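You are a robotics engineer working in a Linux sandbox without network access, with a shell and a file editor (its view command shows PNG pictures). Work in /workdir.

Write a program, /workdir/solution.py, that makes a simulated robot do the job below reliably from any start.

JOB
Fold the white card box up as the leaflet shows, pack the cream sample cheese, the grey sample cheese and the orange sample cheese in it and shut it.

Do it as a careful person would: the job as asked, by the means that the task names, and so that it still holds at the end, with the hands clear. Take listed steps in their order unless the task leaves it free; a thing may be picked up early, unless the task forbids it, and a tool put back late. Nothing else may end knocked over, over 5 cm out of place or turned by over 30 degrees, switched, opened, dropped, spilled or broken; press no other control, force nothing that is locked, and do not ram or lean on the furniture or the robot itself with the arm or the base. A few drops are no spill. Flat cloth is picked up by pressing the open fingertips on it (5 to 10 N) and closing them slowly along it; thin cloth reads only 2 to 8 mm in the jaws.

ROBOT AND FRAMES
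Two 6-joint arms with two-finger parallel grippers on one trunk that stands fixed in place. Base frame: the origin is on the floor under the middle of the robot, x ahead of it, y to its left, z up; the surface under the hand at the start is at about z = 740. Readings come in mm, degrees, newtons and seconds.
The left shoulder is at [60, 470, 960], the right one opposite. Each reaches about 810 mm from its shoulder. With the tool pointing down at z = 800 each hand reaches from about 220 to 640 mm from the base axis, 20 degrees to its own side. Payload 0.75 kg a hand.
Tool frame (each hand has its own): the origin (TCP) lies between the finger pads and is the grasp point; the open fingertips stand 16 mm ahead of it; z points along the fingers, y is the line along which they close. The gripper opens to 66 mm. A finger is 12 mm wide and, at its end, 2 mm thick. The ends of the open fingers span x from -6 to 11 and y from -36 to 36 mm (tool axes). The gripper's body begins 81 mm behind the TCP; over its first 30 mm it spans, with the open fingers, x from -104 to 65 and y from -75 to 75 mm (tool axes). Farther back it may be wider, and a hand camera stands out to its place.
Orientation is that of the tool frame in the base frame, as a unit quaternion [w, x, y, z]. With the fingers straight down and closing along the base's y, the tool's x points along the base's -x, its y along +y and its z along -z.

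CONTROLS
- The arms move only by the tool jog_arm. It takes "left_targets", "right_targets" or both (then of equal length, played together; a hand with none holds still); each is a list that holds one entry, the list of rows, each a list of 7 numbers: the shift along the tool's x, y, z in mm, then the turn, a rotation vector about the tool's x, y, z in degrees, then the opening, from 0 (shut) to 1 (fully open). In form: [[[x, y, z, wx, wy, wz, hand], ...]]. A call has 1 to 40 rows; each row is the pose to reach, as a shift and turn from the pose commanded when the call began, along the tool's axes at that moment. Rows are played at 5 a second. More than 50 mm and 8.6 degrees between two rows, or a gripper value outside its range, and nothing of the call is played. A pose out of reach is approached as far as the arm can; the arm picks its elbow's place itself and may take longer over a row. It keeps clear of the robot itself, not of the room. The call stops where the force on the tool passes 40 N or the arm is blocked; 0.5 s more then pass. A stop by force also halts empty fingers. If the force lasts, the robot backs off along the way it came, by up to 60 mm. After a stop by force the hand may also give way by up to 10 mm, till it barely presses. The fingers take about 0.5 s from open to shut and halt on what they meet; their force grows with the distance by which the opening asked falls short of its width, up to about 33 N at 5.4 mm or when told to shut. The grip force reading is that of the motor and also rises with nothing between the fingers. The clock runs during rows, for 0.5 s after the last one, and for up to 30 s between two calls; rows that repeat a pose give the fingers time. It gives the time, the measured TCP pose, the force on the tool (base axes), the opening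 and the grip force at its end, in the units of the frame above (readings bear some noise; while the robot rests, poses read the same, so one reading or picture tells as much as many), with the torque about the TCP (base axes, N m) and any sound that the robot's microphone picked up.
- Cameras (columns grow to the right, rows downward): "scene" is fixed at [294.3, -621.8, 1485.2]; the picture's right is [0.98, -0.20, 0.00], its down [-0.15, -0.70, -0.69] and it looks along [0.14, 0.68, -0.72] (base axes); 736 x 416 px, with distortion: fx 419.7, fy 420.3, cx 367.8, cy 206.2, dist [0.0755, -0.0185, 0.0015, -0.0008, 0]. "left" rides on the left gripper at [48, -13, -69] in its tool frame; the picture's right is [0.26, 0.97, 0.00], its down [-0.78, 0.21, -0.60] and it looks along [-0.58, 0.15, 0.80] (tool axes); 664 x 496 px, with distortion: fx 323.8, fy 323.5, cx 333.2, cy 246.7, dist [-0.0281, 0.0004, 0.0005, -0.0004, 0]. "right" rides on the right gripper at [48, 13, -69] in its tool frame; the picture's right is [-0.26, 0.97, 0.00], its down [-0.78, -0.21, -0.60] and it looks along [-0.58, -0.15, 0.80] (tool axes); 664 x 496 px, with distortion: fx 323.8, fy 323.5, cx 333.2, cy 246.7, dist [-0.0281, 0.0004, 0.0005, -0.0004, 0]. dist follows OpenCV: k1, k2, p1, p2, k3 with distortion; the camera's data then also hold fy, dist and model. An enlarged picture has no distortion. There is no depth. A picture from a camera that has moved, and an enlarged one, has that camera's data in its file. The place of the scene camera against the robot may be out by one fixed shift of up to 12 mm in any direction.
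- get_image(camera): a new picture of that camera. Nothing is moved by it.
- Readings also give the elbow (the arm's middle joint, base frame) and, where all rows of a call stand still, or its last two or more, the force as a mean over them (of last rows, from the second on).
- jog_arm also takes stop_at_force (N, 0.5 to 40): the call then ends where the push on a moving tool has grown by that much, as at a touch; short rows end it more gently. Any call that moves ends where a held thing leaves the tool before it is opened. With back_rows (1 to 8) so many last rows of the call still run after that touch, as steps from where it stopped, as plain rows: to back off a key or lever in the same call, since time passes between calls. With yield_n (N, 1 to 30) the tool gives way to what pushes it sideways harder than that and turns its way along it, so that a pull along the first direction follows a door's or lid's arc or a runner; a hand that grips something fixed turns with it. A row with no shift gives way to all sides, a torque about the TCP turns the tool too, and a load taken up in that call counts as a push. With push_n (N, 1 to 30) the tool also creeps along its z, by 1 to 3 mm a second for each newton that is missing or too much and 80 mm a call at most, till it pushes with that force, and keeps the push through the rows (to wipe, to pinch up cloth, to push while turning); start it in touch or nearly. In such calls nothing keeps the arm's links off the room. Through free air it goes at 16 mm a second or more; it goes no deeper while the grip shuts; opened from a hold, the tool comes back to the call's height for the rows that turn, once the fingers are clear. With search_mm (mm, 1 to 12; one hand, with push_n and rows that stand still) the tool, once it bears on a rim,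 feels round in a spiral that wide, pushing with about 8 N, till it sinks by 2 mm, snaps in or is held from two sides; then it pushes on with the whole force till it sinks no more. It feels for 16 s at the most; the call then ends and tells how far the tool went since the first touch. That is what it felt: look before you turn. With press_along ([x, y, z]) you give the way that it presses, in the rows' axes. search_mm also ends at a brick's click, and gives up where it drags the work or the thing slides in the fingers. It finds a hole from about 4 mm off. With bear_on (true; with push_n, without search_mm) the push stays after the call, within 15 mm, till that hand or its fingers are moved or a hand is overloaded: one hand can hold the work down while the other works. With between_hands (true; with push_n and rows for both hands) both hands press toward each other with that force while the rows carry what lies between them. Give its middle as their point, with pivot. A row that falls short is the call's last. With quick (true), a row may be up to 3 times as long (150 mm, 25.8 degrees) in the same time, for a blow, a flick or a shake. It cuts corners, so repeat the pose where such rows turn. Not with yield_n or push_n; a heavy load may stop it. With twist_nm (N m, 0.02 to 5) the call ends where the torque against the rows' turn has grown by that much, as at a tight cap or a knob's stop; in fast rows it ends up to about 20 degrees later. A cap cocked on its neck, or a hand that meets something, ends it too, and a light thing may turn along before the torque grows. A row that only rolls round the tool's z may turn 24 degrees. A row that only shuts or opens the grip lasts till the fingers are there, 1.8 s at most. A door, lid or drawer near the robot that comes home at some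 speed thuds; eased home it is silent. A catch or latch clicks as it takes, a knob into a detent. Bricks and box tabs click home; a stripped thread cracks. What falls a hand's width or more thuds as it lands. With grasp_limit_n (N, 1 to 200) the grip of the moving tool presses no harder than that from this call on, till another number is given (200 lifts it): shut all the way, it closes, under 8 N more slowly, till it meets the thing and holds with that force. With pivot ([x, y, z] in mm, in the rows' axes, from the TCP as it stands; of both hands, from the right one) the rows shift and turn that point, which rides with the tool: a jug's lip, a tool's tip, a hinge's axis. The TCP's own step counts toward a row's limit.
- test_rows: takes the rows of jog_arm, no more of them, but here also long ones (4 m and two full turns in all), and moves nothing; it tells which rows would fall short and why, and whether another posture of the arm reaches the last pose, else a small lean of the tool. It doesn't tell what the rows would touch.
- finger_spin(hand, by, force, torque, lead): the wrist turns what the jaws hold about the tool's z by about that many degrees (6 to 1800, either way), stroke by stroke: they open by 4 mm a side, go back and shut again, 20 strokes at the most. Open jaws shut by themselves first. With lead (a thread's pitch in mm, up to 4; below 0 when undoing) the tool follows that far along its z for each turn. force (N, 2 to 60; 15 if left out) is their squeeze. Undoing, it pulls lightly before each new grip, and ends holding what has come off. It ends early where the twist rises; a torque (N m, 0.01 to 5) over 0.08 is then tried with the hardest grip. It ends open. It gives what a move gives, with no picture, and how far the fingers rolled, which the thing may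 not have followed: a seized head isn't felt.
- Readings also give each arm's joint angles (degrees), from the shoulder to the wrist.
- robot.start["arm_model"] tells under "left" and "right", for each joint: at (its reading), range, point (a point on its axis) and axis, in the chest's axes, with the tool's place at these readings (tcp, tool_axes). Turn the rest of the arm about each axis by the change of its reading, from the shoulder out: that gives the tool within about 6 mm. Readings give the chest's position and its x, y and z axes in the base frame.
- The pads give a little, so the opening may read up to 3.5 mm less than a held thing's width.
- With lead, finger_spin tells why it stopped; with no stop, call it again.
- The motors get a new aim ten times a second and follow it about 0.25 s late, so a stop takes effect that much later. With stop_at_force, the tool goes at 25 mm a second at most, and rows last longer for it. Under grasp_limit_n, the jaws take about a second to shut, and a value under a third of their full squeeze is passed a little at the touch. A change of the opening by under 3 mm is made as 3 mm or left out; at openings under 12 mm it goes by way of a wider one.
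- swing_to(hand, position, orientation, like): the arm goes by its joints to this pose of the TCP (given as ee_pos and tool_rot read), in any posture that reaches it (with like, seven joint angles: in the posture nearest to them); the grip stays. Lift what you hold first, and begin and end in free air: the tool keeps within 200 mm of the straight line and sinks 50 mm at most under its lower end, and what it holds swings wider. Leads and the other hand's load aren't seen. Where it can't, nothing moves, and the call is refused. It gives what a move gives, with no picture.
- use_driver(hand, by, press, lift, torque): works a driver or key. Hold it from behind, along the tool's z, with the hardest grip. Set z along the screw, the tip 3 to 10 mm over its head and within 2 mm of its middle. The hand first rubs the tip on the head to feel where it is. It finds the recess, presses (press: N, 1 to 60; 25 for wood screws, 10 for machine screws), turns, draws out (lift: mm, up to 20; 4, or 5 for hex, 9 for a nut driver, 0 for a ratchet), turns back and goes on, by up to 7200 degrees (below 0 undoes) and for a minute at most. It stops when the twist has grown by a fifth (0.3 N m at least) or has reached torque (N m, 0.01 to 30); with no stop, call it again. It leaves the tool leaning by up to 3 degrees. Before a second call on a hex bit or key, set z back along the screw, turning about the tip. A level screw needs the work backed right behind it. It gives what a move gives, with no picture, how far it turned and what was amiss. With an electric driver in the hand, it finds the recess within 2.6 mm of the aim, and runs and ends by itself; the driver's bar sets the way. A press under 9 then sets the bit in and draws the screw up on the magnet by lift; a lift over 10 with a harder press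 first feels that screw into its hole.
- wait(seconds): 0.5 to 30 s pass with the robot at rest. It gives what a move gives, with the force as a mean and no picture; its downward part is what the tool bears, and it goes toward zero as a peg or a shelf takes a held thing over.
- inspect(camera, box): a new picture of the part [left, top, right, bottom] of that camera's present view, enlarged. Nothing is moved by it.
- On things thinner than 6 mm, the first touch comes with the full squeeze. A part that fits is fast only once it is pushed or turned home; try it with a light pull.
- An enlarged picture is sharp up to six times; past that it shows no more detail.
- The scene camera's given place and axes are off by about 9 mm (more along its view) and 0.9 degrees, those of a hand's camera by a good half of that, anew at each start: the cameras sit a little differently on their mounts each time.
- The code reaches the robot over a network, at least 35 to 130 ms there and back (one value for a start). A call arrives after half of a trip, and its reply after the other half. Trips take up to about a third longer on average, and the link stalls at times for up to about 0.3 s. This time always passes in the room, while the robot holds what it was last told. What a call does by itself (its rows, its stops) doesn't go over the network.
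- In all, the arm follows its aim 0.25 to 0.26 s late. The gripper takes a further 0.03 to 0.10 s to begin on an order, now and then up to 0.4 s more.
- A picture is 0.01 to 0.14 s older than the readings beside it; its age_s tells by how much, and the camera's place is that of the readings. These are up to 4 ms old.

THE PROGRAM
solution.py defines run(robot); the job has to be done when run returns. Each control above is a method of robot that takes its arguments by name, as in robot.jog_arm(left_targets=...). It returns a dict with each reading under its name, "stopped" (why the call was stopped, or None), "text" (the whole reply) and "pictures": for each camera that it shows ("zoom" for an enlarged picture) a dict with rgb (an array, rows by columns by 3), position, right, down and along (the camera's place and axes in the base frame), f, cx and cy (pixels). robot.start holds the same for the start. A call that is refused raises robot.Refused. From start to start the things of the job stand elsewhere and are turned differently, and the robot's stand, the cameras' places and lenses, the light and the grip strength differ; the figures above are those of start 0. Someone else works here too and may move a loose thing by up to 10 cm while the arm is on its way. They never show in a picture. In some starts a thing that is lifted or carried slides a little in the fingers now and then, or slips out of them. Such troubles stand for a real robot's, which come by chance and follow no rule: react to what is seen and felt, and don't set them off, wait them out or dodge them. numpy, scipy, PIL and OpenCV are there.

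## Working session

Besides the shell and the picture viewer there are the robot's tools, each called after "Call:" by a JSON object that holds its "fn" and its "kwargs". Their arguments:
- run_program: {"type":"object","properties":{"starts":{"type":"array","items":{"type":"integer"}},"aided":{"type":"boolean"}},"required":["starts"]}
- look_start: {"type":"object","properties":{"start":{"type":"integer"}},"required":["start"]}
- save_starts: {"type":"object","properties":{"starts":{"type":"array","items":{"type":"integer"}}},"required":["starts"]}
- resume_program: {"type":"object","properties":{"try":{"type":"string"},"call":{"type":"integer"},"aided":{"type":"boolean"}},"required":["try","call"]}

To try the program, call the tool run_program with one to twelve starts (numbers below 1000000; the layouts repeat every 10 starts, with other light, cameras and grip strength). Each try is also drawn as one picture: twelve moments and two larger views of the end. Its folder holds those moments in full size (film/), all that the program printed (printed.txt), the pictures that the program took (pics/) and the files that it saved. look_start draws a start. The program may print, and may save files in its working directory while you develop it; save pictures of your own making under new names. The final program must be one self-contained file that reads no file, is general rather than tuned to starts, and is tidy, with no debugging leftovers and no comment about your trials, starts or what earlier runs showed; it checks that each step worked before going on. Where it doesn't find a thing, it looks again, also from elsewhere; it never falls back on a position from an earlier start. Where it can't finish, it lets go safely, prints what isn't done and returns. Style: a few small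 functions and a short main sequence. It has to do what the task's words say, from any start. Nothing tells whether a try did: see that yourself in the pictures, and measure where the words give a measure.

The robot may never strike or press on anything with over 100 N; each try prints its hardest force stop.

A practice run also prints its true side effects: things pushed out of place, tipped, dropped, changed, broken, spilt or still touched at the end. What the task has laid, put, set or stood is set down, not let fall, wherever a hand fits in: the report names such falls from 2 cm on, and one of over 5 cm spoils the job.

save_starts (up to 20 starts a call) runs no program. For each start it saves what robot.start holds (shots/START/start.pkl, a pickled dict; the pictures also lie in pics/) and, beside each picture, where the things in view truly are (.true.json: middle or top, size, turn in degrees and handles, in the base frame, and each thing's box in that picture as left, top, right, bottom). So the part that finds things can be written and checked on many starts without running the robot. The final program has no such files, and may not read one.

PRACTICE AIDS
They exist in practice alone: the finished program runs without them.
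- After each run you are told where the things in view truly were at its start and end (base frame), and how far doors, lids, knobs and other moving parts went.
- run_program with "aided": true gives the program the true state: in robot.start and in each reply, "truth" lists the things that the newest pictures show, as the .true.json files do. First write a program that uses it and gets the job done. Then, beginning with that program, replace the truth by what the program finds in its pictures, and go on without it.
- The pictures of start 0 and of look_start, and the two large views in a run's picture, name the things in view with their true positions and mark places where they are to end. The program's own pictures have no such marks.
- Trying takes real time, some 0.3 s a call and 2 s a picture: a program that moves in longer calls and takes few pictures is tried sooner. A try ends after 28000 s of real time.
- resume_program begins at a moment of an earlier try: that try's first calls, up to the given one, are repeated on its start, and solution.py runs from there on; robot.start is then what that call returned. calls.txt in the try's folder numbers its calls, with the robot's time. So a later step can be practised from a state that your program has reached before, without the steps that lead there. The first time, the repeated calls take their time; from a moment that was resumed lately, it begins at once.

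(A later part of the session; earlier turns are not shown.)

Call:
{"fn": "run_program", "kwargs": {"starts": [1,2,3,5,7,10,14,16,18,19], "aided": true}}

```text
start 1: the program ran to its end; ended at 1088 s after 575 calls; force stops 0; side effects: none; picture: runs/061_start1/film.png
truly, at the start (base frame, mm): white card box middle [393.0, -31.0, 741.0], turned 175.0 degrees; cream sample cheese middle [346.0, 221.0, 759.0], turned -56.0 degrees; white card box inside top [393.0, -32.0, 743.0], turned 175.0 degrees; grey sample cheese middle [591.0, 218.0, 758.0], turned 105.0 degrees; orange sample cheese middle [614.0, 326.0, 757.0], turned -135.0 degrees; white card box right side middle [292.0, -22.0, 741.0], turned to -0.0 degrees (shut 90.0, open 0.0); white card box back wall middle [384.0, -137.0, 741.0], turned to -0.0 degrees (shut 90.0, open 0.0); white card box right back ear middle [284.0, -127.0, 741.0], turned to 0.0 degrees (shut 90.0, open 0.0); white card box front wall middle [402.0, 75.0, 741.0], turned to -0.0 degrees (shut 90.0, open 0.0); white card box right front ear middle [302.0, 85.0, 741.0], turned to -0.0 degrees (shut 90.0, open 0.0); white card box left side middle [494.0, -39.0, 741.0], turned to -0.0 degrees (shut 90.0, open 0.0); white card box left back ear middle [485.0, -145.0, 741.0], turned to 0.0 degrees (shut 90.0, open 0.0); white card box wall top middle [405.0, 103.0, 741.0], turned to -0.0 degrees (shut 90.0, open 0.0); white card box lid middle [376.0, -237.0, 741.0], turned to 0.0 degrees (shut 90.0, open 0.0); white card box right lid wing middle [285.0, -233.0, 741.0], turned to 0.0 degrees (shut 90.0, open 0.0); white card box inner wall middle [407.0, 130.0, 741.0], turned to 0.0 degrees (shut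 90.0, open 0.0)
truly, at the end (base frame, mm): white card box middle [401.0, 30.0, 741.0], turned -175.0 degrees; white card box wall top middle [394.0, 108.0, 791.0], turned to 89.1 degrees (shut 90.0, open 0.0); white card box front wall middle [394.0, 111.0, 766.0], turned to 89.4 degrees (shut 90.0, open 0.0); white card box inner wall middle [394.0, 104.0, 766.0], turned to 90.6 degrees (shut 90.0, open 0.0); white card box lid flap middle [395.0, 100.0, 764.0], turned to 84.4 degrees (shut 90.0, open 0.0); white card box right side middle [325.0, 23.0, 766.0], turned to 89.7 degrees (shut 90.0, open 0.0); white card box right lid wing middle [331.0, 19.0, 768.0], turned to 93.8 degrees (shut 90.0, open 0.0); white card box lid middle [402.0, 23.0, 787.0], turned to 94.7 degrees (shut 90.0, open 0.0); white card box left side middle [477.0, 36.0, 766.0], turned to 89.6 degrees (shut 90.0, open 0.0); white card box right back ear middle [359.0, -52.0, 766.0], turned to 90.4 degrees (shut 90.0, open 0.0); white card box back wall middle [408.0, -53.0, 766.0], turned to 87.7 degrees (shut 90.0, open 0.0)
truly, parts that move: white card box right side turns from 90 (shut) to 0 (open) degrees: -0 at the start, -0 to 148.4 on the way, 89.7 at the end; white card box back wall turns from 90 (shut) to 0 (open) degrees: -0 at the start, -2.1 to 90.6 on the way, 87.7 at the end; white card box right back ear turns from 90 (shut) to 0 (open) degrees: 0 at the start, -35.4 to 172 on the way, 90.4 at the end; white card box front wall turns from 90 (shut) to 0 (open) degrees: -0 at the start, -0.2 to 91.4 on the way, 89.4 at the end; white card box right front ear turns from 90 (shut) to 0 (open) degrees: -0 at the start, -35.4 to 154.7 on the way, 89.6 at the end; white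 card box left side turns from 90 (shut) to 0 (open) degrees: -0 at the start, -0 to 142.4 on the way, 89.6 at the end; white card box left back ear turns from 90 (shut) to 0 (open) degrees: 0 at the start, -17.7 to 172 on the way, 89.8 at the end; white card box wall top turns from 90 (shut) to 0 (open) degrees: -0 at the start, -0 to 109.2 on the way, 89.1 at the end
cal off [1.4 0.5 0.3]
[100] 396,-74,-8 s+=86/85; [148] 410,-73,2 s-=87/88; [170] 411,-76,2 be-=90/91; [192] 410,-78,0 be+=90/90; [214] 410,-78,-0 fe-=81/83; [236] 410,-77,1 fe+=82/82; [274] 411,-75,0 rim=64/64 inner=13/13; [304] 412,-74,0 front=47/48; [336] 417,-76,0 front=88/89 rim=93/87 inner=95/92; [389] 416,29,-2 w+=95/95; [437] 401,33,5 w-=91/94; [468] 401,32,6 flap=58/57; [491] 402,31,5 back=37/40; [510] cream [-39. -28.  20.]; [531] grey [ 29. -30.  20.]; [552] orange [-3. 21. 18.]; [575] 403,32,5 back=85/88 lid=97/95; The box is folded, packed and shut.

start 2: the program ran to its end; ended at 1210 s after 598 calls; force stops 0; side effects: none; picture: runs/061_start2/film.png
truly, at the start (base frame, mm): white card box middle [441.0, 24.0, 741.0], turned -162.0 degrees; cream sample cheese middle [352.0, 282.0, 759.0], turned 102.0 degrees; white card box inside top [442.0, 23.0, 743.0], turned -162.0 degrees; grey sample cheese middle [445.0, 251.0, 758.0], turned -130.0 degrees; orange sample cheese middle [605.0, 263.0, 757.0], turned -51.0 degrees; white card box right side middle [345.0, -7.0, 741.0], turned to -0.0 degrees (shut 90.0, open 0.0); white card box right back ear middle [378.0, -108.0, 741.0], turned to 0.0 degrees (shut 90.0, open 0.0); white card box right front ear middle [312.0, 95.0, 741.0], turned to -0.0 degrees (shut 90.0, open 0.0); white card box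 inner wall middle [391.0, 178.0, 741.0], turned to 0.0 degrees (shut 90.0, open 0.0); white card box wall top middle [400.0, 152.0, 741.0], turned to -0.0 degrees (shut 90.0, open 0.0); white card box front wall middle [408.0, 125.0, 741.0], turned to -0.0 degrees (shut 90.0, open 0.0); white card box back wall middle [474.0, -77.0, 741.0], turned to -0.0 degrees (shut 90.0, open 0.0); white card box right lid wing middle [421.0, -204.0, 741.0], turned to 0.0 degrees (shut 90.0, open 0.0); white card box left front ear middle [504.0, 158.0, 741.0], turned to -0.0 degrees (shut 90.0, open 0.0); white card box lid middle [506.0, -173.0, 741.0], turned to 0.0 degrees (shut 90.0, open 0.0); white card box left side middle [537.0, 56.0, 741.0], turned to -0.0 degrees (shut 90.0, open 0.0)
truly, at the end (base frame, mm): white card box wall top middle [386.0, 119.0, 790.0], turned to 90.8 degrees (shut 90.0, open 0.0); white card box front wall middle [386.0, 122.0, 766.0], turned to 89.4 degrees (shut 90.0, open 0.0); white card box inner wall middle [386.0, 115.0, 766.0], turned to 88.3 degrees (shut 90.0, open 0.0); white card box lid flap middle [387.0, 111.0, 764.0], turned to 84.9 degrees (shut 90.0, open 0.0); white card box right side middle [317.0, 34.0, 766.0], turned to 89.8 degrees (shut 90.0, open 0.0); white card box right lid wing middle [323.0, 29.0, 768.0], turned to 93.4 degrees (shut 90.0, open 0.0); white card box lid middle [394.0, 34.0, 787.0], turned to 94.8 degrees (shut 90.0, open 0.0); white card box left lid wing middle [463.0, 43.0, 768.0], turned to 97.0 degrees (shut 90.0, open 0.0); white card box left side middle [470.0, 48.0, 766.0], turned to 89.7 degrees (shut 90.0, open 0.0); white card box right back ear middle [352.0, -42.0, 766.0], turned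 to 89.6 degrees (shut 90.0, open 0.0); white card box back wall middle [401.0, -41.0, 766.0], turned to 87.6 degrees (shut 90.0, open 0.0)
truly, parts that move: white card box right side turns from 90 (shut) to 0 (open) degrees: -0 at the start, -0 to 147 on the way, 89.8 at the end; white card box right back ear turns from 90 (shut) to 0 (open) degrees: 0 at the start, -29.1 to 172 on the way, 89.6 at the end; white card box right front ear turns from 90 (shut) to 0 (open) degrees: -0 at the start, -29.2 to 156.5 on the way, 89.6 at the end; white card box inner wall turns from 90 (shut) to 0 (open) degrees: 0 at the start, -0.2 to 106.7 on the way, 88.3 at the end; white card box wall top turns from 90 (shut) to 0 (open) degrees: -0 at the start, -0 to 111.4 on the way, 90.8 at the end; white card box front wall turns from 90 (shut) to 0 (open) degrees: -0 at the start, -0.2 to 91.5 on the way, 89.4 at the end; white card box back wall turns from 90 (shut) to 0 (open) degrees: -0 at the start, -1 to 90.6 on the way, 87.6 at the end; white card box right lid wing turns from 90 (shut) to 0 (open) degrees: 0 at the start, 0 to 161.7 on the way, 93.4 at the end
cal off [ 9.1 -3.7  0.2]
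[122] 399,-77,-0 s+=84/84; [153] 407,-76,2 s-=86/88; [175] 407,-78,3 be-=91/91; [197] 407,-80,1 be+=91/90; [219] 407,-80,1 fe-=82/83; [241] 406,-79,2 fe+=83/82; Hitch: the left hand cannot reach [417.  60. 778.]
[289] 408,-75,2 rim=64/65 inner=13/12; [319] 409,-74,2 front=50/50; [351] 413,-76,0 front=88/89 rim=94/89 inner=93/90;   [404] LOOK True [-1.  0.  0.] 0.71 1549 w+:116/97
[404] 413,29,-3 w+=116/97; [457] 400,35,6 w-=91/94; [493] 400,34,6 flap=58/56; [516] 401,34,5 back=40/40; [535] cream [-46. -23.  20.]; [554] grey [ 19. -24.  20.]; [575] orange [-9. 34. 18.]; [598] 402,39,6 back=85/88 lid=97/95; The box is folded, packed and shut.

start 3: the program ran to its end; ended at 1136 s after 588 calls; force stops 0; side effects: none; picture: runs/061_start3/film.png
truly, at the start (base frame, mm): white card box middle [489.0, -54.0, 741.0], turned 177.0 degrees; cream sample cheese middle [584.0, 215.0, 759.0], turned 175.0 degrees; white card box inside top [489.0, -56.0, 743.0], turned 177.0 degrees; grey sample cheese middle [468.0, 230.0, 758.0], turned -5.0 degrees; orange sample cheese middle [588.0, 322.0, 757.0], turned 119.0 degrees; white card box right side middle [388.0, -49.0, 741.0], turned to -0.0 degrees (shut 90.0, open 0.0); white card box right front ear middle [394.0, 59.0, 741.0], turned to -0.0 degrees (shut 90.0, open 0.0); white card box right back ear middle [382.0, -154.0, 741.0], turned to 0.0 degrees (shut 90.0, open 0.0); white card box front wall middle [495.0, 52.0, 741.0], turned to -0.0 degrees (shut 90.0, open 0.0); white card box inner wall middle [498.0, 107.0, 741.0], turned to 0.0 degrees (shut 90.0, open 0.0); white card box back wall middle [483.0, -160.0, 741.0], turned to -0.0 degrees (shut 90.0, open 0.0); white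 card box wall top middle [496.0, 80.0, 741.0], turned to -0.0 degrees (shut 90.0, open 0.0); white card box right lid wing middle [387.0, -259.0, 741.0], turned to 0.0 degrees (shut 90.0, open 0.0); white card box lid middle [478.0, -261.0, 741.0], turned to 0.0 degrees (shut 90.0, open 0.0); white card box left side middle [590.0, -60.0, 741.0], turned to -0.0 degrees (shut 90.0, open 0.0); white card box left front ear middle [596.0, 48.0, 741.0], turned to -0.0 degrees (shut 90.0, open 0.0)
truly, at the end (base frame, mm): white card box wall top middle [410.0, 106.0, 790.0], turned to 90.9 degrees (shut 90.0, open 0.0); white card box front wall middle [411.0, 109.0, 766.0], turned to 89.4 degrees (shut 90.0, open 0.0); white card box inner wall middle [410.0, 102.0, 766.0], turned to 88.3 degrees (shut 90.0, open 0.0); white card box lid flap middle [410.0, 98.0, 764.0], turned to 85.0 degrees (shut 90.0, open 0.0); white card box right side middle [330.0, 31.0, 766.0], turned to 89.7 degrees (shut 90.0, open 0.0); white card box right lid wing middle [336.0, 26.0, 768.0], turned to 94.3 degrees (shut 90.0, open 0.0); white card box lid middle [407.0, 21.0, 787.0], turned to 94.7 degrees (shut 90.0, open 0.0); white card box left lid wing middle [476.0, 20.0, 768.0], turned to 97.8 degrees (shut 90.0, open 0.0); white card box right back ear middle [354.0, -49.0, 766.0], turned to 89.4 degrees (shut 90.0, open 0.0); white card box left side middle [484.0, 24.0, 766.0], turned to 89.8 degrees (shut 90.0, open 0.0); white card box back wall middle [403.0, -55.0, 766.0], turned to 87.7 degrees (shut 90.0, open 0.0)
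truly, parts that move: white card box right side turns from 90 (shut) to 0 (open) degrees: -0 at the start, -0 to 148.7 on the way, 89.7 at the end; white card box right front ear turns from 90 (shut) to 0 (open) degrees: -0 at the start, -36.9 to 155.5 on the way, 89.6 at the end; white card box right back ear turns from 90 (shut) to 0 (open) degrees: 0 at the start, -36.8 to 172 on the way, 89.4 at the end; white card box front wall turns from 90 (shut) to 0 (open) degrees: -0 at the start, -0.2 to 91.1 on the way, 89.4 at the end; white card box inner wall turns from 90 (shut) to 0 (open) degrees: 0 at the start, -0.1 to 106.5 on the way, 88.3 at the end; white card box back wall turns from 90 (shut) to 0 (open) degrees: -0 at the start, -0.9 to 90.6 on the way, 87.7 at the end; white card box wall top turns from 90 (shut) to 0 (open) degrees: -0 at the start, -0 to 109.4 on the way, 90.9 at the end; white card box right lid wing turns from 90 (shut) to 0 (open) degrees: 0 at the start, 0 to 163.4 on the way, 94.3 at the end
cal off [ 4.6 -0.4  0.2]
[122] 401,-77,-4 s+=84/84; [158] 405,-78,-3 s-=87/89; [180] 406,-80,-2 be-=89/89; [202] 405,-82,-3 be+=93/93; [224] 407,-80,-3 fe-=83/83; [246] 406,-78,-2 fe+=83/83; [284] 408,-74,-2 rim=63/64 inner=12/12; [314] 408,-73,-3 front=51/50; [346] 411,-74,-4 front=89/89 rim=91/90 inner=95/89; [419] 411,32,-3 w+=99/98; [450] 410,30,-2 w-=92/94; [481] 411,28,-2 flap=58/57; [504] 411,27,-2 back=40/40; [525] cream [-37. -26.  20.]; [544] grey [ 27. -29.  20.]; [565] orange [-8. 30. 18.]; [588] 412,29,-2 back=85/88 lid=98/95; The box is folded, packed and shut.

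start 5: the program ran to its end; ended at 1184 s after 617 calls; force stops 0; side effects: none; picture: runs/061_start5/film.png
truly, at the start (base frame, mm): white card box middle [462.0, -30.0, 741.0], turned -177.0 degrees; cream sample cheese middle [390.0, 253.0, 759.0], turned 162.0 degrees; white card box inside top [463.0, -31.0, 743.0], turned -177.0 degrees; grey sample cheese middle [682.0, 186.0, 758.0], turned -177.0 degrees; orange sample cheese middle [561.0, 280.0, 757.0], turned -148.0 degrees; white card box inner wall middle [455.0, 132.0, 741.0], turned to 0.0 degrees (shut 90.0, open 0.0); white card box right side middle [361.0, -34.0, 741.0], turned to -0.0 degrees (shut 90.0, open 0.0); white card box wall top middle [456.0, 104.0, 741.0], turned to -0.0 degrees (shut 90.0, open 0.0); white card box right back ear middle [367.0, -140.0, 741.0], turned to 0.0 degrees (shut 90.0, open 0.0); white card box right front ear middle [356.0, 73.0, 741.0], turned to -0.0 degrees (shut 90.0, open 0.0); white card box front wall middle [457.0, 77.0, 741.0], turned to -0.0 degrees (shut 90.0, open 0.0); white card box back wall middle [468.0, -136.0, 741.0], turned to -0.0 degrees (shut 90.0, open 0.0); white card box left front ear middle [558.0, 83.0, 741.0], turned to -0.0 degrees (shut 90.0, open 0.0); white card box right lid wing middle [382.0, -244.0, 741.0], turned to 0.0 degrees (shut 90.0, open 0.0); white card box lid middle [472.0, -237.0, 741.0], turned to 0.0 degrees (shut 90.0, open 0.0); white card box left side middle [564.0, -25.0, 741.0], turned to -0.0 degrees (shut 90.0, open 0.0)
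truly, at the end (base frame, mm): white card box middle [399.0, 35.0, 741.0], turned -174.0 degrees; white card box wall top middle [391.0, 113.0, 791.0], turned to 90.2 degrees (shut 90.0, open 0.0); white card box front wall middle [391.0, 116.0, 766.0], turned to 89.4 degrees (shut 90.0, open 0.0); white card box inner wall middle [392.0, 109.0, 766.0], turned to 89.0 degrees (shut 90.0, open 0.0); white card box lid flap middle [392.0, 104.0, 764.0], turned to 84.8 degrees (shut 90.0, open 0.0); white card box right side middle [323.0, 27.0, 766.0], turned to 89.7 degrees (shut 90.0, open 0.0); white card box right lid wing middle [328.0, 23.0, 768.0], turned to 91.9 degrees (shut 90.0, open 0.0); white card box lid middle [399.0, 28.0, 787.0], turned to 94.8 degrees (shut 90.0, open 0.0); white card box left lid wing middle [469.0, 37.0, 768.0], turned to 94.7 degrees (shut 90.0, open 0.0); white card box left side middle [475.0, 42.0, 766.0], turned to 89.7 degrees (shut 90.0, open 0.0); white card box right back ear middle [357.0, -48.0, 766.0], turned to 90.0 degrees (shut 90.0, open 0.0); white card box back wall middle [407.0, -48.0, 766.0], turned to 87.6 degrees (shut 90.0, open 0.0)
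truly, parts that move: white card box inner wall turns from 90 (shut) to 0 (open) degrees: 0 at the start, 0 to 103.1 on the way, 89 at the end; white card box right side turns from 90 (shut) to 0 (open) degrees: -0 at the start, -0 to 145.5 on the way, 89.7 at the end; white card box wall top turns from 90 (shut) to 0 (open) degrees: -0 at the start, -0 to 110.8 on the way, 90.2 at the end; white card box right back ear turns from 90 (shut) to 0 (open) degrees: 0 at the start, -26.2 to 92 on the way, 90 at the end; white card box right front ear turns from 90 (shut) to 0 (open) degrees: -0 at the start, -26.2 to 156.7 on the way, 89.6 at the end; white card box front wall turns from 90 (shut) to 0 (open) degrees: -0 at the start, -0.2 to 91.3 on the way, 89.4 at the end; white card box back wall turns from 90 (shut) to 0 (open) degrees: -0 at the start, -1.3 to 90.6 on the way, 87.6 at the end; white card box left front ear turns from 90 (shut) to 0 (open) degrees: -0 at the start, -13.1 to 155.1 on the way, 89.6 at the end
cal off [ 2.3 -1.1 -0.3]
[127] 399,-76,-3 s+=84/84;   [131] LOOK False [-1. -0. -0.] 0.57 229 
[163] 405,-77,-2 s-=86/87; [185] 406,-79,-2 be-=90/91;   [189] LOOK False [-1. -1.  1.] 0.55 174 
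[207] 401,-80,-5 be+=91/92; [246] 403,-74,-0 fe-=82/83; [268] 402,-72,1 fe+=82/82; [306] 404,-72,1 rim=64/65 inner=13/12; [336] 405,-71,1 front=48/48; [368] 407,-72,0 front=88/89 rim=92/89 inner=96/90; [421] 416,28,-3 w+=95/95; [479] 401,37,5 w-=90/92; [510] 401,34,5 flap=57/55; [533] 401,34,5 back=39/40; [552] cream [-37. -26.  20.]; [573] grey [ 29. -24.  20.]; [594] orange [-5. 26. 18.]; [617] 401,37,6 back=83/88 lid=99/95; The box is folded, packed and shut.

start 7: the program ran to its end; ended at 934 s after 489 calls; force stops 0; side effects: none; picture: runs/061_start7/film.png
truly, at the start (base frame, mm): white card box middle [481.0, -2.0, 741.0], turned -180.0 degrees; cream sample cheese middle [505.0, 284.0, 759.0], turned 179.0 degrees; white card box inside top [481.0, -4.0, 743.0], turned -180.0 degrees; grey sample cheese middle [418.0, 259.0, 758.0], turned -172.0 degrees; orange sample cheese middle [584.0, 308.0, 757.0], turned 104.0 degrees; white card box right side middle [380.0, -3.0, 741.0], turned to -0.0 degrees (shut 90.0, open 0.0); white card box right back ear middle [380.0, -108.0, 741.0], turned to 0.0 degrees (shut 90.0, open 0.0); white card box right front ear middle [379.0, 105.0, 741.0], turned to -0.0 degrees (shut 90.0, open 0.0); white card box back wall middle [481.0, -109.0, 741.0], turned to -0.0 degrees (shut 90.0, open 0.0); white card box right lid wing middle [391.0, -213.0, 741.0], turned to 0.0 degrees (shut 90.0, open 0.0); white card box front wall middle [481.0, 104.0, 741.0], turned to -0.0 degrees (shut 90.0, open 0.0); white card box wall top middle [480.0, 132.0, 741.0], turned to -0.0 degrees (shut 90.0, open 0.0); white card box lid middle [481.0, -210.0, 741.0], turned to 0.0 degrees (shut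 90.0, open 0.0); white card box left side middle [582.0, -2.0, 741.0], turned to -0.0 degrees (shut 90.0, open 0.0); white card box inner wall middle [480.0, 159.0, 741.0], turned to 0.0 degrees (shut 90.0, open 0.0); white card box left back ear middle [582.0, -108.0, 741.0], turned to 0.0 degrees (shut 90.0, open 0.0)
truly, at the end (base frame, mm): white card box middle [402.0, 13.0, 742.0], turned 136.0 degrees; cream sample cheese middle [505.0, 284.0, 759.0], turned 179.0 degrees; white card box inside top [401.0, 12.0, 744.0], turned 136.0 degrees; grey sample cheese middle [418.0, 259.0, 758.0], turned -172.0 degrees; orange sample cheese middle [584.0, 308.0, 757.0], turned 104.0 degrees; white card box lid flap middle [190.0, -203.0, 764.0], turned to 0.9 degrees (shut 90.0, open 0.0); white card box lid middle [257.0, -135.0, 751.0], turned to 8.6 degrees (shut 90.0, open 0.0); white card box left lid wing middle [320.0, -200.0, 753.0], turned to 0.7 degrees (shut 90.0, open 0.0); white card box right lid wing middle [190.0, -73.0, 751.0], turned to 0.4 degrees (shut 90.0, open 0.0); white card box left back ear middle [384.0, -79.0, 770.0], turned to 89.0 degrees (shut 90.0, open 0.0); white card box back wall middle [328.0, -63.0, 742.0], turned to -1.2 degrees (shut 90.0, open 0.0); white card box right back ear middle [311.0, -8.0, 768.0], turned to 89.2 degrees (shut 90.0, open 0.0); white card box left side middle [458.0, -42.0, 767.0], turned to 83.8 degrees (shut 90.0, open 0.0); white card box right side middle [346.0, 68.0, 766.0], turned to 86.9 degrees (shut 90.0, open 0.0); white card box inner wall middle [466.0, 79.0, 799.0], turned to 72.6 degrees (shut 90.0, open 0.0)
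truly, parts that move: white card box right side turns from 90 (shut) to 0 (open) degrees: -0 at the start, -0 to 145.7 on the way, 86.9 at the end; white card box right back ear turns from 90 (shut) to 0 (open) degrees: 0 at the start, -26.6 to 172 on the way, 89.2 at the end; white card box right front ear turns from 90 (shut) to 0 (open) degrees: -0 at the start, -26.6 to 157.5 on the way, 84.8 at the end; white card box back wall turns from 90 (shut) to 0 (open) degrees: -0 at the start, -6.6 to 2.1 on the way, -1.2 at the end; white card box right lid wing turns from 90 (shut) to 0 (open) degrees: 0 at the start, 0 to 0.6 on the way, 0.4 at the end; white card box front wall turns from 90 (shut) to 0 (open) degrees: -0 at the start, -0.2 to 91.6 on the way, 51.2 at the end; white card box wall top turns from 90 (shut) to 0 (open) degrees: -0 at the start, -0 to 57.3 on the way, 27.2 at the end; white card box lid turns from 90 (shut) to 0 (open) degrees: 0 at the start, -0.2 to 36.1 on the way, 8.6 at the end
cal off [ 4.3 -4.1 -0. ]
[117] 398,-77,-5 s+=83/84; [165] 406,-76,1 s-=86/87; [187] 406,-78,1 be-=92/91; [209] 405,-79,0 be+=91/90; [231] 406,-77,-0 fe-=83/85; [253] 405,-76,1 fe+=81/82; Hitch: the left hand cannot reach [418.  61. 778.]
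Hitch: the left hand cannot reach [418.  61. 778.]
  [326] LOOK True [-0.  1. -0.] 0.74 1250 rim:63/8 inner:16/70
[326] 403,-73,-0 rim=63/8 inner=16/70; [356] 404,-72,-1 front=49/52; Hitch: the arm was stopped: too hard or too far
Hitch: the right hand is off its course
  [392] LOOK True [-1.  0. -0.] 0.72 1118 rim:68/27 inner:21/73
Hitch: the arm was stopped: too hard or too far
  [411] LOOK True [-1.  1. -0.] 0.72 1205 rim:68/27 inner:21/73
Hitch: the arm was stopped: too hard or too far
  [430] LOOK True [-1.  1. -0.] 0.71 1207 rim:68/27 inner:21/73
Hitch: the arm was stopped: too hard or too far
  [449] LOOK True [-0.  1. -0.] 0.72 1250 rim:66/27 inner:21/73
Hitch: the arm was stopped: too hard or too far
  [468] LOOK True [-1.  1. -0.] 0.72 1245 rim:66/27 inner:21/73
Hitch: the arm was stopped: too hard or too far
  [487] LOOK True [-1.  1. -1.] 0.73 1258 rim:65/27 inner:21/73
[487] 405,10,-45 front=53/51 rim=65/27 inner=21/73; Not done: folding the box, packing the cream cheese, packing the grey cheese, packing the orange cheese, shutting the box (these panels are not folded: ['front', 'rim', 'inner']).

start 10: the program ran to its end; ended at 1279 s after 626 calls; force stops 0; side effects: none; picture: runs/061_start10/film.png
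truly, at the start (base frame, mm): white card box middle [449.0, 17.0, 741.0], turned 172.0 degrees; cream sample cheese middle [337.0, 265.0, 759.0], turned 144.0 degrees; white card box inside top [448.0, 15.0, 743.0], turned 172.0 degrees; grey sample cheese middle [674.0, 209.0, 758.0], turned 148.0 degrees; orange sample cheese middle [491.0, 255.0, 757.0], turned -140.0 degrees; white card box inner wall middle [471.0, 177.0, 741.0], turned to 0.0 degrees (shut 90.0, open 0.0); white card box wall top middle [467.0, 149.0, 741.0], turned to -0.0 degrees (shut 90.0, open 0.0); white card box right front ear middle [363.0, 137.0, 741.0], turned to -0.0 degrees (shut 90.0, open 0.0); white card box right back ear middle [334.0, -74.0, 741.0], turned to 0.0 degrees (shut 90.0, open 0.0); white card box right side middle [348.0, 31.0, 741.0], turned to -0.0 degrees (shut 90.0, open 0.0); white card box front wall middle [463.0, 122.0, 741.0], turned to -0.0 degrees (shut 90.0, open 0.0); white card box back wall middle [434.0, -89.0, 741.0], turned to -0.0 degrees (shut 90.0, open 0.0); white card box right lid wing middle [330.0, -179.0, 741.0], turned to 0.0 degrees (shut 90.0, open 0.0); white card box left front ear middle [564.0, 109.0, 741.0], turned to -0.0 degrees (shut 90.0, open 0.0); white card box lid middle [420.0, -189.0, 741.0], turned to 0.0 degrees (shut 90.0, open 0.0); white card box left back ear middle [534.0, -102.0, 741.0], turned to 0.0 degrees (shut 90.0, open 0.0)
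truly, at the end (base frame, mm): white card box right back ear middle [357.0, -55.0, 766.0], turned to 89.9 degrees (shut 90.0, open 0.0); white card box back wall middle [406.0, -55.0, 766.0], turned to 87.7 degrees (shut 90.0, open 0.0); white card box right lid wing middle [329.0, 17.0, 768.0], turned to 92.3 degrees (shut 90.0, open 0.0); white card box right side middle [323.0, 21.0, 766.0], turned to 89.7 degrees (shut 90.0, open 0.0); white card box lid middle [400.0, 20.0, 787.0], turned to 94.8 degrees (shut 90.0, open 0.0); white card box left lid wing middle [470.0, 28.0, 768.0], turned to 95.3 degrees (shut 90.0, open 0.0); white card box left side middle [476.0, 33.0, 766.0], turned to 89.7 degrees (shut 90.0, open 0.0); white card box wall top middle [394.0, 105.0, 791.0], turned to 82.7 degrees (shut 90.0, open 0.0); white card box lid flap middle [394.0, 97.0, 764.0], turned to 84.8 degrees (shut 90.0, open 0.0); white card box inner wall middle [394.0, 102.0, 767.0], turned to 96.6 degrees (shut 90.0, open 0.0); white card box front wall middle [393.0, 109.0, 766.0], turned to 89.5 degrees (shut 90.0, open 0.0)
truly, parts that move: white card box inner wall turns from 90 (shut) to 0 (open) degrees: 0 at the start, -0.5 to 107.4 on the way, 96.6 at the end; white card box wall top turns from 90 (shut) to 0 (open) degrees: -0 at the start, -0 to 108.5 on the way, 82.7 at the end; white card box right front ear turns from 90 (shut) to 0 (open) degrees: -0 at the start, -30.5 to 155.6 on the way, 89.6 at the end; white card box right back ear turns from 90 (shut) to 0 (open) degrees: 0 at the start, -30.4 to 172 on the way, 89.9 at the end; white card box right side turns from 90 (shut) to 0 (open) degrees: -0 at the start, -0 to 147.3 on the way, 89.7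 at the end; white card box front wall turns from 90 (shut) to 0 (open) degrees: -0 at the start, -0.2 to 91.4 on the way, 89.5 at the end; white card box back wall turns from 90 (shut) to 0 (open) degrees: -0 at the start, -0.9 to 90.6 on the way, 87.7 at the end; white card box right lid wing turns from 90 (shut) to 0 (open) degrees: 0 at the start, 0 to 160.1 on the way, 92.3 at the end
cal off [2.7 1.4 0.4]
[119] 406,-74,-5 s+=86/85; [167] 412,-73,1 s-=86/88; [189] 413,-75,2 be-=91/90; [211] 412,-77,1 be+=91/91; [233] 413,-76,1 fe-=82/84; [255] 412,-74,2 fe+=81/82; Hitch: the left hand cannot reach [423.  63. 778.]
[320] 406,-72,2 rim=62/63 inner=15/14; [350] 408,-71,1 front=49/49;   [384] LOOK True [ 1. -1. -0.] 0.79 1771 rim:95/80
[384] 412,-72,0 front=88/90 rim=95/80 inner=93/99;   [442] LOOK True [ 1. -1.  0.] 0.70 1592 w+:115/96
[442] 415,28,-3 w+=115/96; [490] 401,34,5 w-=90/92; [521] 402,31,5 flap=60/57; [544] 403,31,5 back=38/39; [563] cream [-30. -29.  20.]; [584] grey [ 27. -30.  20.]; [603] orange [-3. 24. 18.]; [626] 403,26,5 back=89/88 lid=93/95; The box is folded, packed and shut.

start 14: the program ran to its end; ended at 1525 s after 727 calls; force stops 0; side effects: none; picture: runs/061_start14/film.png
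truly, at the start (base frame, mm): white card box middle [446.0, 40.0, 741.0], turned 177.0 degrees; cream sample cheese middle [622.0, 210.0, 759.0], turned 12.0 degrees; white card box inside top [446.0, 39.0, 743.0], turned 177.0 degrees; grey sample cheese middle [498.0, 277.0, 758.0], turned 162.0 degrees; orange sample cheese middle [295.0, 308.0, 757.0], turned 56.0 degrees; white card box right back ear middle [339.0, -59.0, 741.0], turned to 0.0 degrees (shut 90.0, open 0.0); white card box right side middle [345.0, 46.0, 741.0], turned to -0.0 degrees (shut 90.0, open 0.0); white card box right front ear middle [352.0, 154.0, 741.0], turned to -0.0 degrees (shut 90.0, open 0.0); white card box right lid wing middle [343.0, -164.0, 741.0], turned to 0.0 degrees (shut 90.0, open 0.0); white card box inner wall middle [456.0, 202.0, 741.0], turned to 0.0 degrees (shut 90.0, open 0.0); white card box back wall middle [440.0, -66.0, 741.0], turned to -0.0 degrees (shut 90.0, open 0.0); white card box wall top middle [454.0, 174.0, 741.0], turned to -0.0 degrees (shut 90.0, open 0.0); white card box front wall middle [453.0, 147.0, 741.0], turned to -0.0 degrees (shut 90.0, open 0.0); white card box lid middle [434.0, -167.0, 741.0], turned to 0.0 degrees (shut 90.0, open 0.0); white card box left back ear middle [541.0, -71.0, 741.0], turned to 0.0 degrees (shut 90.0, open 0.0); white card box lid flap middle [429.0, -263.0, 741.0], turned to 0.0 degrees (shut 90.0, open 0.0)
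truly, at the end (base frame, mm): white card box wall top middle [397.0, 112.0, 791.0], turned to 90.5 degrees (shut 90.0, open 0.0); white card box front wall middle [397.0, 115.0, 766.0], turned to 89.4 degrees (shut 90.0, open 0.0); white card box inner wall middle [397.0, 108.0, 766.0], turned to 88.7 degrees (shut 90.0, open 0.0); white card box lid flap middle [398.0, 104.0, 764.0], turned to 84.9 degrees (shut 90.0, open 0.0); white card box right side middle [329.0, 26.0, 766.0], turned to 89.7 degrees (shut 90.0, open 0.0); white card box right lid wing middle [334.0, 22.0, 768.0], turned to 90.5 degrees (shut 90.0, open 0.0); white card box lid middle [405.0, 27.0, 787.0], turned to 94.8 degrees (shut 90.0, open 0.0); white card box left side middle [481.0, 41.0, 766.0], turned to 89.7 degrees (shut 90.0, open 0.0); white card box back wall middle [413.0, -48.0, 766.0], turned to 87.6 degrees (shut 90.0, open 0.0)
truly, parts that move: white card box right back ear turns from 90 (shut) to 0 (open) degrees: 0 at the start, -26.8 to 172 on the way, 89.5 at the end; white card box right side turns from 90 (shut) to 0 (open) degrees: -0 at the start, -0 to 145.8 on the way, 89.7 at the end; white card box right front ear turns from 90 (shut) to 0 (open) degrees: -0 at the start, -26.9 to 155 on the way, 89.6 at the end; white card box right lid wing turns from 90 (shut) to 0 (open) degrees: 0 at the start, 0 to 156.8 on the way, 90.5 at the end; white card box inner wall turns from 90 (shut) to 0 (open) degrees: 0 at the start, -0.5 to 106.2 on the way, 88.7 at the end; white card box back wall turns from 90 (shut) to 0 (open) degrees: -0 at the start, -1.1 to 90.5 on the way, 87.6 at the end; white card box wall top turns from 90 (shut) to 0 (open) degrees: -0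 at the start, -0.1 to 111.8 on the way, 90.5 at the end; white card box front wall turns from 90 (shut) to 0 (open) degrees: -0 at the start, -0.2 to 91.3 on the way, 89.4 at the end
cal off [-0.9 -5.1 -0.9]
[206] 394,-78,-6 s+=86/85; [254] 406,-75,0 s-=86/87; [276] 407,-77,0 be-=90/90; [298] 407,-78,-0 be+=90/91; [320] 408,-77,-0 fe-=81/82; [342] 407,-76,0 fe+=82/82; [380] 410,-76,-1 rim=64/65 inner=13/12; [410] 411,-75,-1 front=48/50; [442] 413,-77,-2 front=87/89 rim=94/90 inner=94/89; Hitch: the box has moved
[537] 407,33,2 w+=94/93; [568] 404,34,5 w-=88/91; [599] 404,32,5 flap=57/56; [645] 405,30,5 back=38/41; [666] cream [-34. -25.  20.]; [685] grey [ 28. -24.  20.]; [704] orange [-0. 26. 18.]; [727] 404,30,5 back=85/88 lid=97/95; The box is folded, packed and shut.

start 16: the program ran to its end; ended at 822 s after 412 calls; force stops 0; side effects: none; picture: runs/061_start16/film.png
truly, at the start (base frame, mm): white card box middle [419.0, -2.0, 741.0], turned 167.0 degrees; cream sample cheese middle [378.0, 280.0, 759.0], turned 163.0 degrees; white card box inside top [419.0, -4.0, 743.0], turned 167.0 degrees; grey sample cheese middle [663.0, 274.0, 758.0], turned -3.0 degrees; orange sample cheese middle [462.0, 252.0, 757.0], turned -78.0 degrees; white card box right side middle [320.0, 19.0, 741.0], turned to -0.0 degrees (shut 90.0, open 0.0); white card box right back ear middle [298.0, -84.0, 741.0], turned to 0.0 degrees (shut 90.0, open 0.0); white card box right front ear middle [344.0, 124.0, 741.0], turned to -0.0 degrees (shut 90.0, open 0.0); white card box back wall middle [396.0, -106.0, 741.0], turned to -0.0 degrees (shut 90.0, open 0.0); white card box inner wall middle [454.0, 155.0, 741.0], turned to 0.0 degrees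 (shut 90.0, open 0.0); white card box right lid wing middle [285.0, -188.0, 741.0], turned to 0.0 degrees (shut 90.0, open 0.0); white card box wall top middle [448.0, 128.0, 741.0], turned to -0.0 degrees (shut 90.0, open 0.0); white card box front wall middle [442.0, 101.0, 741.0], turned to -0.0 degrees (shut 90.0, open 0.0); white card box lid middle [374.0, -205.0, 741.0], turned to -0.0 degrees (shut 90.0, open 0.0); white card box left side middle [518.0, -24.0, 741.0], turned to -0.0 degrees (shut 90.0, open 0.0); white card box left back ear middle [495.0, -128.0, 741.0], turned to 0.0 degrees (shut 90.0, open 0.0)
truly, at the end (base frame, mm): white card box middle [409.0, 64.0, 741.0], turned 102.0 degrees; cream sample cheese middle [378.0, 280.0, 759.0], turned 163.0 degrees; white card box inside top [407.0, 64.0, 743.0], turned 102.0 degrees; grey sample cheese middle [663.0, 274.0, 758.0], turned -3.0 degrees; orange sample cheese middle [462.0, 252.0, 757.0], turned -78.0 degrees; white card box right back ear middle [321.0, 97.0, 767.0], turned to 88.1 degrees (shut 90.0, open 0.0); white card box right side middle [393.0, 140.0, 766.0], turned to 87.4 degrees (shut 90.0, open 0.0); white card box right lid wing middle [185.0, 111.0, 746.0], turned to 0.2 degrees (shut 90.0, open 0.0); white card box left back ear middle [343.0, -2.0, 769.0], turned to 91.2 degrees (shut 90.0, open 0.0); white card box back wall middle [305.0, 43.0, 743.0], turned to 2.7 degrees (shut 90.0, open 0.0); white card box lid middle [206.0, 23.0, 746.0], turned to -1.1 degrees (shut 90.0, open 0.0); white card box inner wall middle [514.0, 86.0, 800.0], turned to 62.1 degrees (shut 90.0, open 0.0); white card box left side middle [425.0, -13.0, 766.0], turned to 83.9 degrees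 (shut 90.0, open 0.0); white card box right front ear middle [479.0, 128.0, 767.0], turned to 84.3 degrees (shut 90.0, open 0.0); white card box left lid wing middle [221.0, -67.0, 746.0], turned to 0.3 degrees (shut 90.0, open 0.0); white card box left front ear middle [499.0, 31.0, 769.0], turned to 83.6 degrees (shut 90.0, open 0.0)
truly, parts that move: white card box right side turns from 90 (shut) to 0 (open) degrees: -0 at the start, -0 to 146.7 on the way, 87.4 at the end; white card box right back ear turns from 90 (shut) to 0 (open) degrees: 0 at the start, -27.9 to 172 on the way, 88.1 at the end; white card box right front ear turns from 90 (shut) to 0 (open) degrees: -0 at the start, -27.9 to 157.3 on the way, 84.3 at the end; white card box back wall turns from 90 (shut) to 0 (open) degrees: -0 at the start, -0.1 to 19.7 on the way, 2.7 at the end; white card box inner wall turns from 90 (shut) to 0 (open) degrees: 0 at the start, -0.5 to 115.5 on the way, 62.1 at the end; white card box right lid wing turns from 90 (shut) to 0 (open) degrees: 0 at the start, 0 to 0.3 on the way, 0.2 at the end; white card box wall top turns from 90 (shut) to 0 (open) degrees: -0 at the start, -0 to 108.7 on the way, 22.4 at the end; white card box front wall turns from 90 (shut) to 0 (open) degrees: -0 at the start, -0.2 to 90.6 on the way, 41.3 at the end
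cal off [ 4.  -1.7  0.4]
[119] 400,-69,-8 s+=84/84; [184] 408,-71,1 s-=86/88; [206] 409,-72,1 be-=88/89; [228] 410,-77,0 be+=92/92; [250] 411,-75,-0 fe-=83/84; [272] 411,-71,1 fe+=83/84; [310] 410,-71,1 rim=62/63 inner=11/12; [340] 411,-71,0 front=47/49;   [380] LOOK False [  -2. -133.   78.] 0.04 85 rim:62/22 inner:11/62
  [390] LOOK False [  -2. -133.   78.] 0.06 124 rim:62/22 inner:11/62
  [400] LOOK False [  -2. -133.   78.] 0.07 126 rim:62/22 inner:11/62
  [410] LOOK False [  -2. -133.   78.] 0.08 170 rim:62/22 inner:11/62
[410] 411,-71,1 front=47/41 rim=62/22 inner=11/62; Not done: folding the box, packing the cream cheese, packing the grey cheese, packing the orange cheese, shutting the box (the box is not to be seen).

start 18: the program ran to its end; ended at 1268 s after 619 calls; force stops 0; side effects: none; picture: runs/061_start18/film.png
truly, at the start (base frame, mm): white card box middle [337.0, -13.0, 741.0], turned -179.0 degrees; cream sample cheese middle [378.0, 218.0, 759.0], turned 98.0 degrees; white card box inside top [337.0, -14.0, 743.0], turned -179.0 degrees; grey sample cheese middle [610.0, 309.0, 758.0], turned -74.0 degrees; orange sample cheese middle [464.0, 221.0, 757.0], turned 34.0 degrees; white card box left side middle [438.0, -11.0, 741.0], turned to -0.0 degrees (shut 90.0, open 0.0); white card box back wall middle [338.0, -119.0, 741.0], turned to -0.0 degrees (shut 90.0, open 0.0); white card box right side middle [235.0, -14.0, 741.0], turned to -0.0 degrees (shut 90.0, open 0.0); white card box front wall middle [335.0, 94.0, 741.0], turned to -0.0 degrees (shut 90.0, open 0.0); white card box left back ear middle [439.0, -117.0, 741.0], turned to 0.0 degrees (shut 90.0, open 0.0); white card box right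 back ear middle [237.0, -120.0, 741.0], turned to 0.0 degrees (shut 90.0, open 0.0); white card box wall top middle [334.0, 122.0, 741.0], turned to -0.0 degrees (shut 90.0, open 0.0); white card box left front ear middle [436.0, 97.0, 741.0], turned to -0.0 degrees (shut 90.0, open 0.0); white card box inner wall middle [334.0, 149.0, 741.0], turned to 0.0 degrees (shut 90.0, open 0.0); white card box right front ear middle [234.0, 93.0, 741.0], turned to -0.0 degrees (shut 90.0, open 0.0); white card box lid middle [340.0, -220.0, 741.0], turned to 0.0 degrees (shut 90.0, open 0.0)
truly, at the end (base frame, mm): white card box wall top middle [394.0, 106.0, 790.0], turned to 91.0 degrees (shut 90.0, open 0.0); white card box front wall middle [394.0, 109.0, 766.0], turned to 89.4 degrees (shut 90.0, open 0.0); white card box inner wall middle [394.0, 102.0, 766.0], turned to 88.2 degrees (shut 90.0, open 0.0); white card box lid flap middle [395.0, 98.0, 764.0], turned to 84.9 degrees (shut 90.0, open 0.0); white card box right side middle [323.0, 23.0, 766.0], turned to 89.7 degrees (shut 90.0, open 0.0); white card box right lid wing middle [329.0, 19.0, 768.0], turned to 94.4 degrees (shut 90.0, open 0.0); white card box lid middle [399.0, 20.0, 787.0], turned to 94.8 degrees (shut 90.0, open 0.0); white card box left lid wing middle [470.0, 27.0, 768.0], turned to 92.2 degrees (shut 90.0, open 0.0); white card box left side middle [475.0, 32.0, 766.0], turned to 89.7 degrees (shut 90.0, open 0.0); white card box back wall middle [404.0, -55.0, 766.0], turned to 87.6 degrees (shut 90.0, open 0.0)
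truly, parts that move: white card box left side turns from 90 (shut) to 0 (open) degrees: -0 at the start, -0 to 139.2 on the way, 89.7 at the end; white card box back wall turns from 90 (shut) to 0 (open) degrees: -0 at the start, -1.3 to 90.6 on the way, 87.6 at the end; white card box right side turns from 90 (shut) to 0 (open) degrees: -0 at the start, -0 to 148.2 on the way, 89.7 at the end; white card box front wall turns from 90 (shut) to 0 (open) degrees: -0 at the start, -0.2 to 91.5 on the way, 89.4 at the end; white card box left back ear turns from 90 (shut) to 0 (open) degrees: 0 at the start, -9.7 to 172 on the way, 89.5 at the end; white card box right back ear turns from 90 (shut) to 0 (open) degrees: 0 at the start, -34.8 to 92 on the way, 89.4 at the end; white card box wall top turns from 90 (shut) to 0 (open) degrees: -0 at the start, -0 to 110.5 on the way, 91 at the end; white card box left front ear turns from 90 (shut) to 0 (open) degrees: -0 at the start, -9.7 to 154 on the way, 89.6 at the end
cal off [4.9 2.1 0.3]
[100] 397,-81,-4 s+=83/83; [136] 401,-82,-2 s-=88/88; [158] 401,-83,-2 be-=90/90;   [162] LOOK False [1. 0. 0.] 0.56 166 
[180] 402,-85,-3 be+=91/91; [202] 401,-85,-3 fe-=82/83; [224] 400,-82,-2 fe+=81/81; [262] 401,-82,-2 rim=64/64 inner=13/13; [292] 402,-81,-2 front=47/48; [324] 405,-83,-3 front=87/89 rim=93/90 inner=95/89; Hitch: the box has moved
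[429] 404,33,2 w+=92/92; [465] 403,33,4 w-=92/94; [496] 404,31,4 flap=58/57; [519] 405,30,4 back=37/39; [538] cream [-40. -29.  20.]; [559] grey [ 23. -31.  20.]; Hitch: no cheese is in the fingers
[596] orange [-7. 24. 18.]; [619] 405,32,4 back=84/88 lid=98/95; The box is folded, packed and shut.

start 19: the program ran to its end; ended at 1162 s after 610 calls; force stops 0; side effects: none; picture: runs/061_start19/film.png
truly, at the start (base frame, mm): white card box middle [486.0, 1.0, 741.0], turned 165.0 degrees; cream sample cheese middle [492.0, 331.0, 759.0], turned -89.0 degrees; white card box inside top [485.0, -1.0, 743.0], turned 165.0 degrees; grey sample cheese middle [405.0, 250.0, 758.0], turned 52.0 degrees; orange sample cheese middle [536.0, 220.0, 757.0], turned 2.0 degrees; white card box right back ear middle [361.0, -75.0, 741.0], turned to 0.0 degrees (shut 90.0, open 0.0); white card box right side middle [388.0, 27.0, 741.0], turned to -0.0 degrees (shut 90.0, open 0.0); white card box back wall middle [458.0, -102.0, 741.0], turned to -0.0 degrees (shut 90.0, open 0.0); white card box right lid wing middle [343.0, -179.0, 741.0], turned to 0.0 degrees (shut 90.0, open 0.0); white card box right front ear middle [416.0, 131.0, 741.0], turned to -0.0 degrees (shut 90.0, open 0.0); white card box lid middle [432.0, -199.0, 741.0], turned to 0.0 degrees (shut 90.0, open 0.0); white card box front wall middle [514.0, 103.0, 741.0], turned to -0.0 degrees (shut 90.0, open 0.0); white card box wall top middle [521.0, 130.0, 741.0], turned to -0.0 degrees (shut 90.0, open 0.0); white card box left back ear middle [556.0, -128.0, 741.0], turned to 0.0 degrees (shut 90.0, open 0.0); white card box left side middle [583.0, -26.0, 741.0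], turned to -0.0 degrees (shut 90.0, open 0.0); white card box inner wall middle [528.0, 157.0, 741.0], turned to 0.0 degrees (shut 90.0, open 0.0)
truly, at the end (base frame, mm): white card box middle [401.0, 31.0, 741.0], turned -176.0 degrees; white card box wall top middle [396.0, 109.0, 791.0], turned to 84.1 degrees (shut 90.0, open 0.0); white card box front wall middle [396.0, 113.0, 766.0], turned to 89.4 degrees (shut 90.0, open 0.0); white card box inner wall middle [396.0, 106.0, 767.0], turned to 95.1 degrees (shut 90.0, open 0.0); white card box lid flap middle [397.0, 101.0, 764.0], turned to 84.9 degrees (shut 90.0, open 0.0); white card box right side middle [325.0, 26.0, 766.0], turned to 89.7 degrees (shut 90.0, open 0.0); white card box right lid wing middle [331.0, 22.0, 768.0], turned to 94.7 degrees (shut 90.0, open 0.0); white card box lid middle [402.0, 24.0, 787.0], turned to 94.8 degrees (shut 90.0, open 0.0); white card box left lid wing middle [472.0, 31.0, 768.0], turned to 95.0 degrees (shut 90.0, open 0.0); white card box left side middle [478.0, 36.0, 766.0], turned to 89.7 degrees (shut 90.0, open 0.0); white card box right back ear middle [357.0, -50.0, 766.0], turned to 90.6 degrees (shut 90.0, open 0.0); white card box back wall middle [406.0, -52.0, 766.0], turned to 87.7 degrees (shut 90.0, open 0.0)
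truly, parts that move: white card box right back ear turns from 90 (shut) to 0 (open) degrees: 0 at the start, -27.9 to 172 on the way, 90.6 at the end; white card box right side turns from 90 (shut) to 0 (open) degrees: -0 at the start, -0 to 146.5 on the way, 89.7 at the end; white card box back wall turns from 90 (shut) to 0 (open) degrees: -0 at the start, -1.3 to 90.5 on the way, 87.7 at the end; white card box right lid wing turns from 90 (shut) to 0 (open) degrees: 0 at the start, 0 to 163.8 on the way, 94.7 at the end; white card box right front ear turns from 90 (shut) to 0 (open) degrees: -0 at the start, -27.9 to 154.6 on the way, 89.6 at the end; white card box lid turns from 90 (shut) to 0 (open) degrees: 0 at the start, -0.3 to 94.8 on the way, 94.8 at the end; white card box front wall turns from 90 (shut) to 0 (open) degrees: -0 at the start, -0.2 to 91.3 on the way, 89.4 at the end; white card box wall top turns from 90 (shut) to 0 (open) degrees: -0 at the start, -0 to 112.2 on the way, 84.1 at the end
cal off [ 0.3 -2.2 -0.2]
[117] 397,-73,-9 s+=85/85; [182] 405,-75,-2 s-=86/87; [204] 405,-76,-2 be-=90/91; [226] 405,-79,-2 be+=91/90; [248] 405,-78,-3 fe-=81/82; [270] 405,-76,-2 fe+=84/84; [308] 407,-74,-3 rim=64/66 inner=13/12; [338] 408,-72,-3 front=48/48; [370] 411,-74,-4 front=88/90 rim=90/81 inner=94/98; [423] 415,27,-4 w+=95/95; [476] 402,34,4 w-=93/95; [507] 403,32,4 flap=55/56; [530] 404,31,4 back=38/40; [549] cream [-33. -26.  20.]; [568] grey [ 30. -26.  20.]; [587] orange [-2. 27. 18.]; [610] 402,31,4 back=85/88 lid=97/95; The box is folded, packed and shut.
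```

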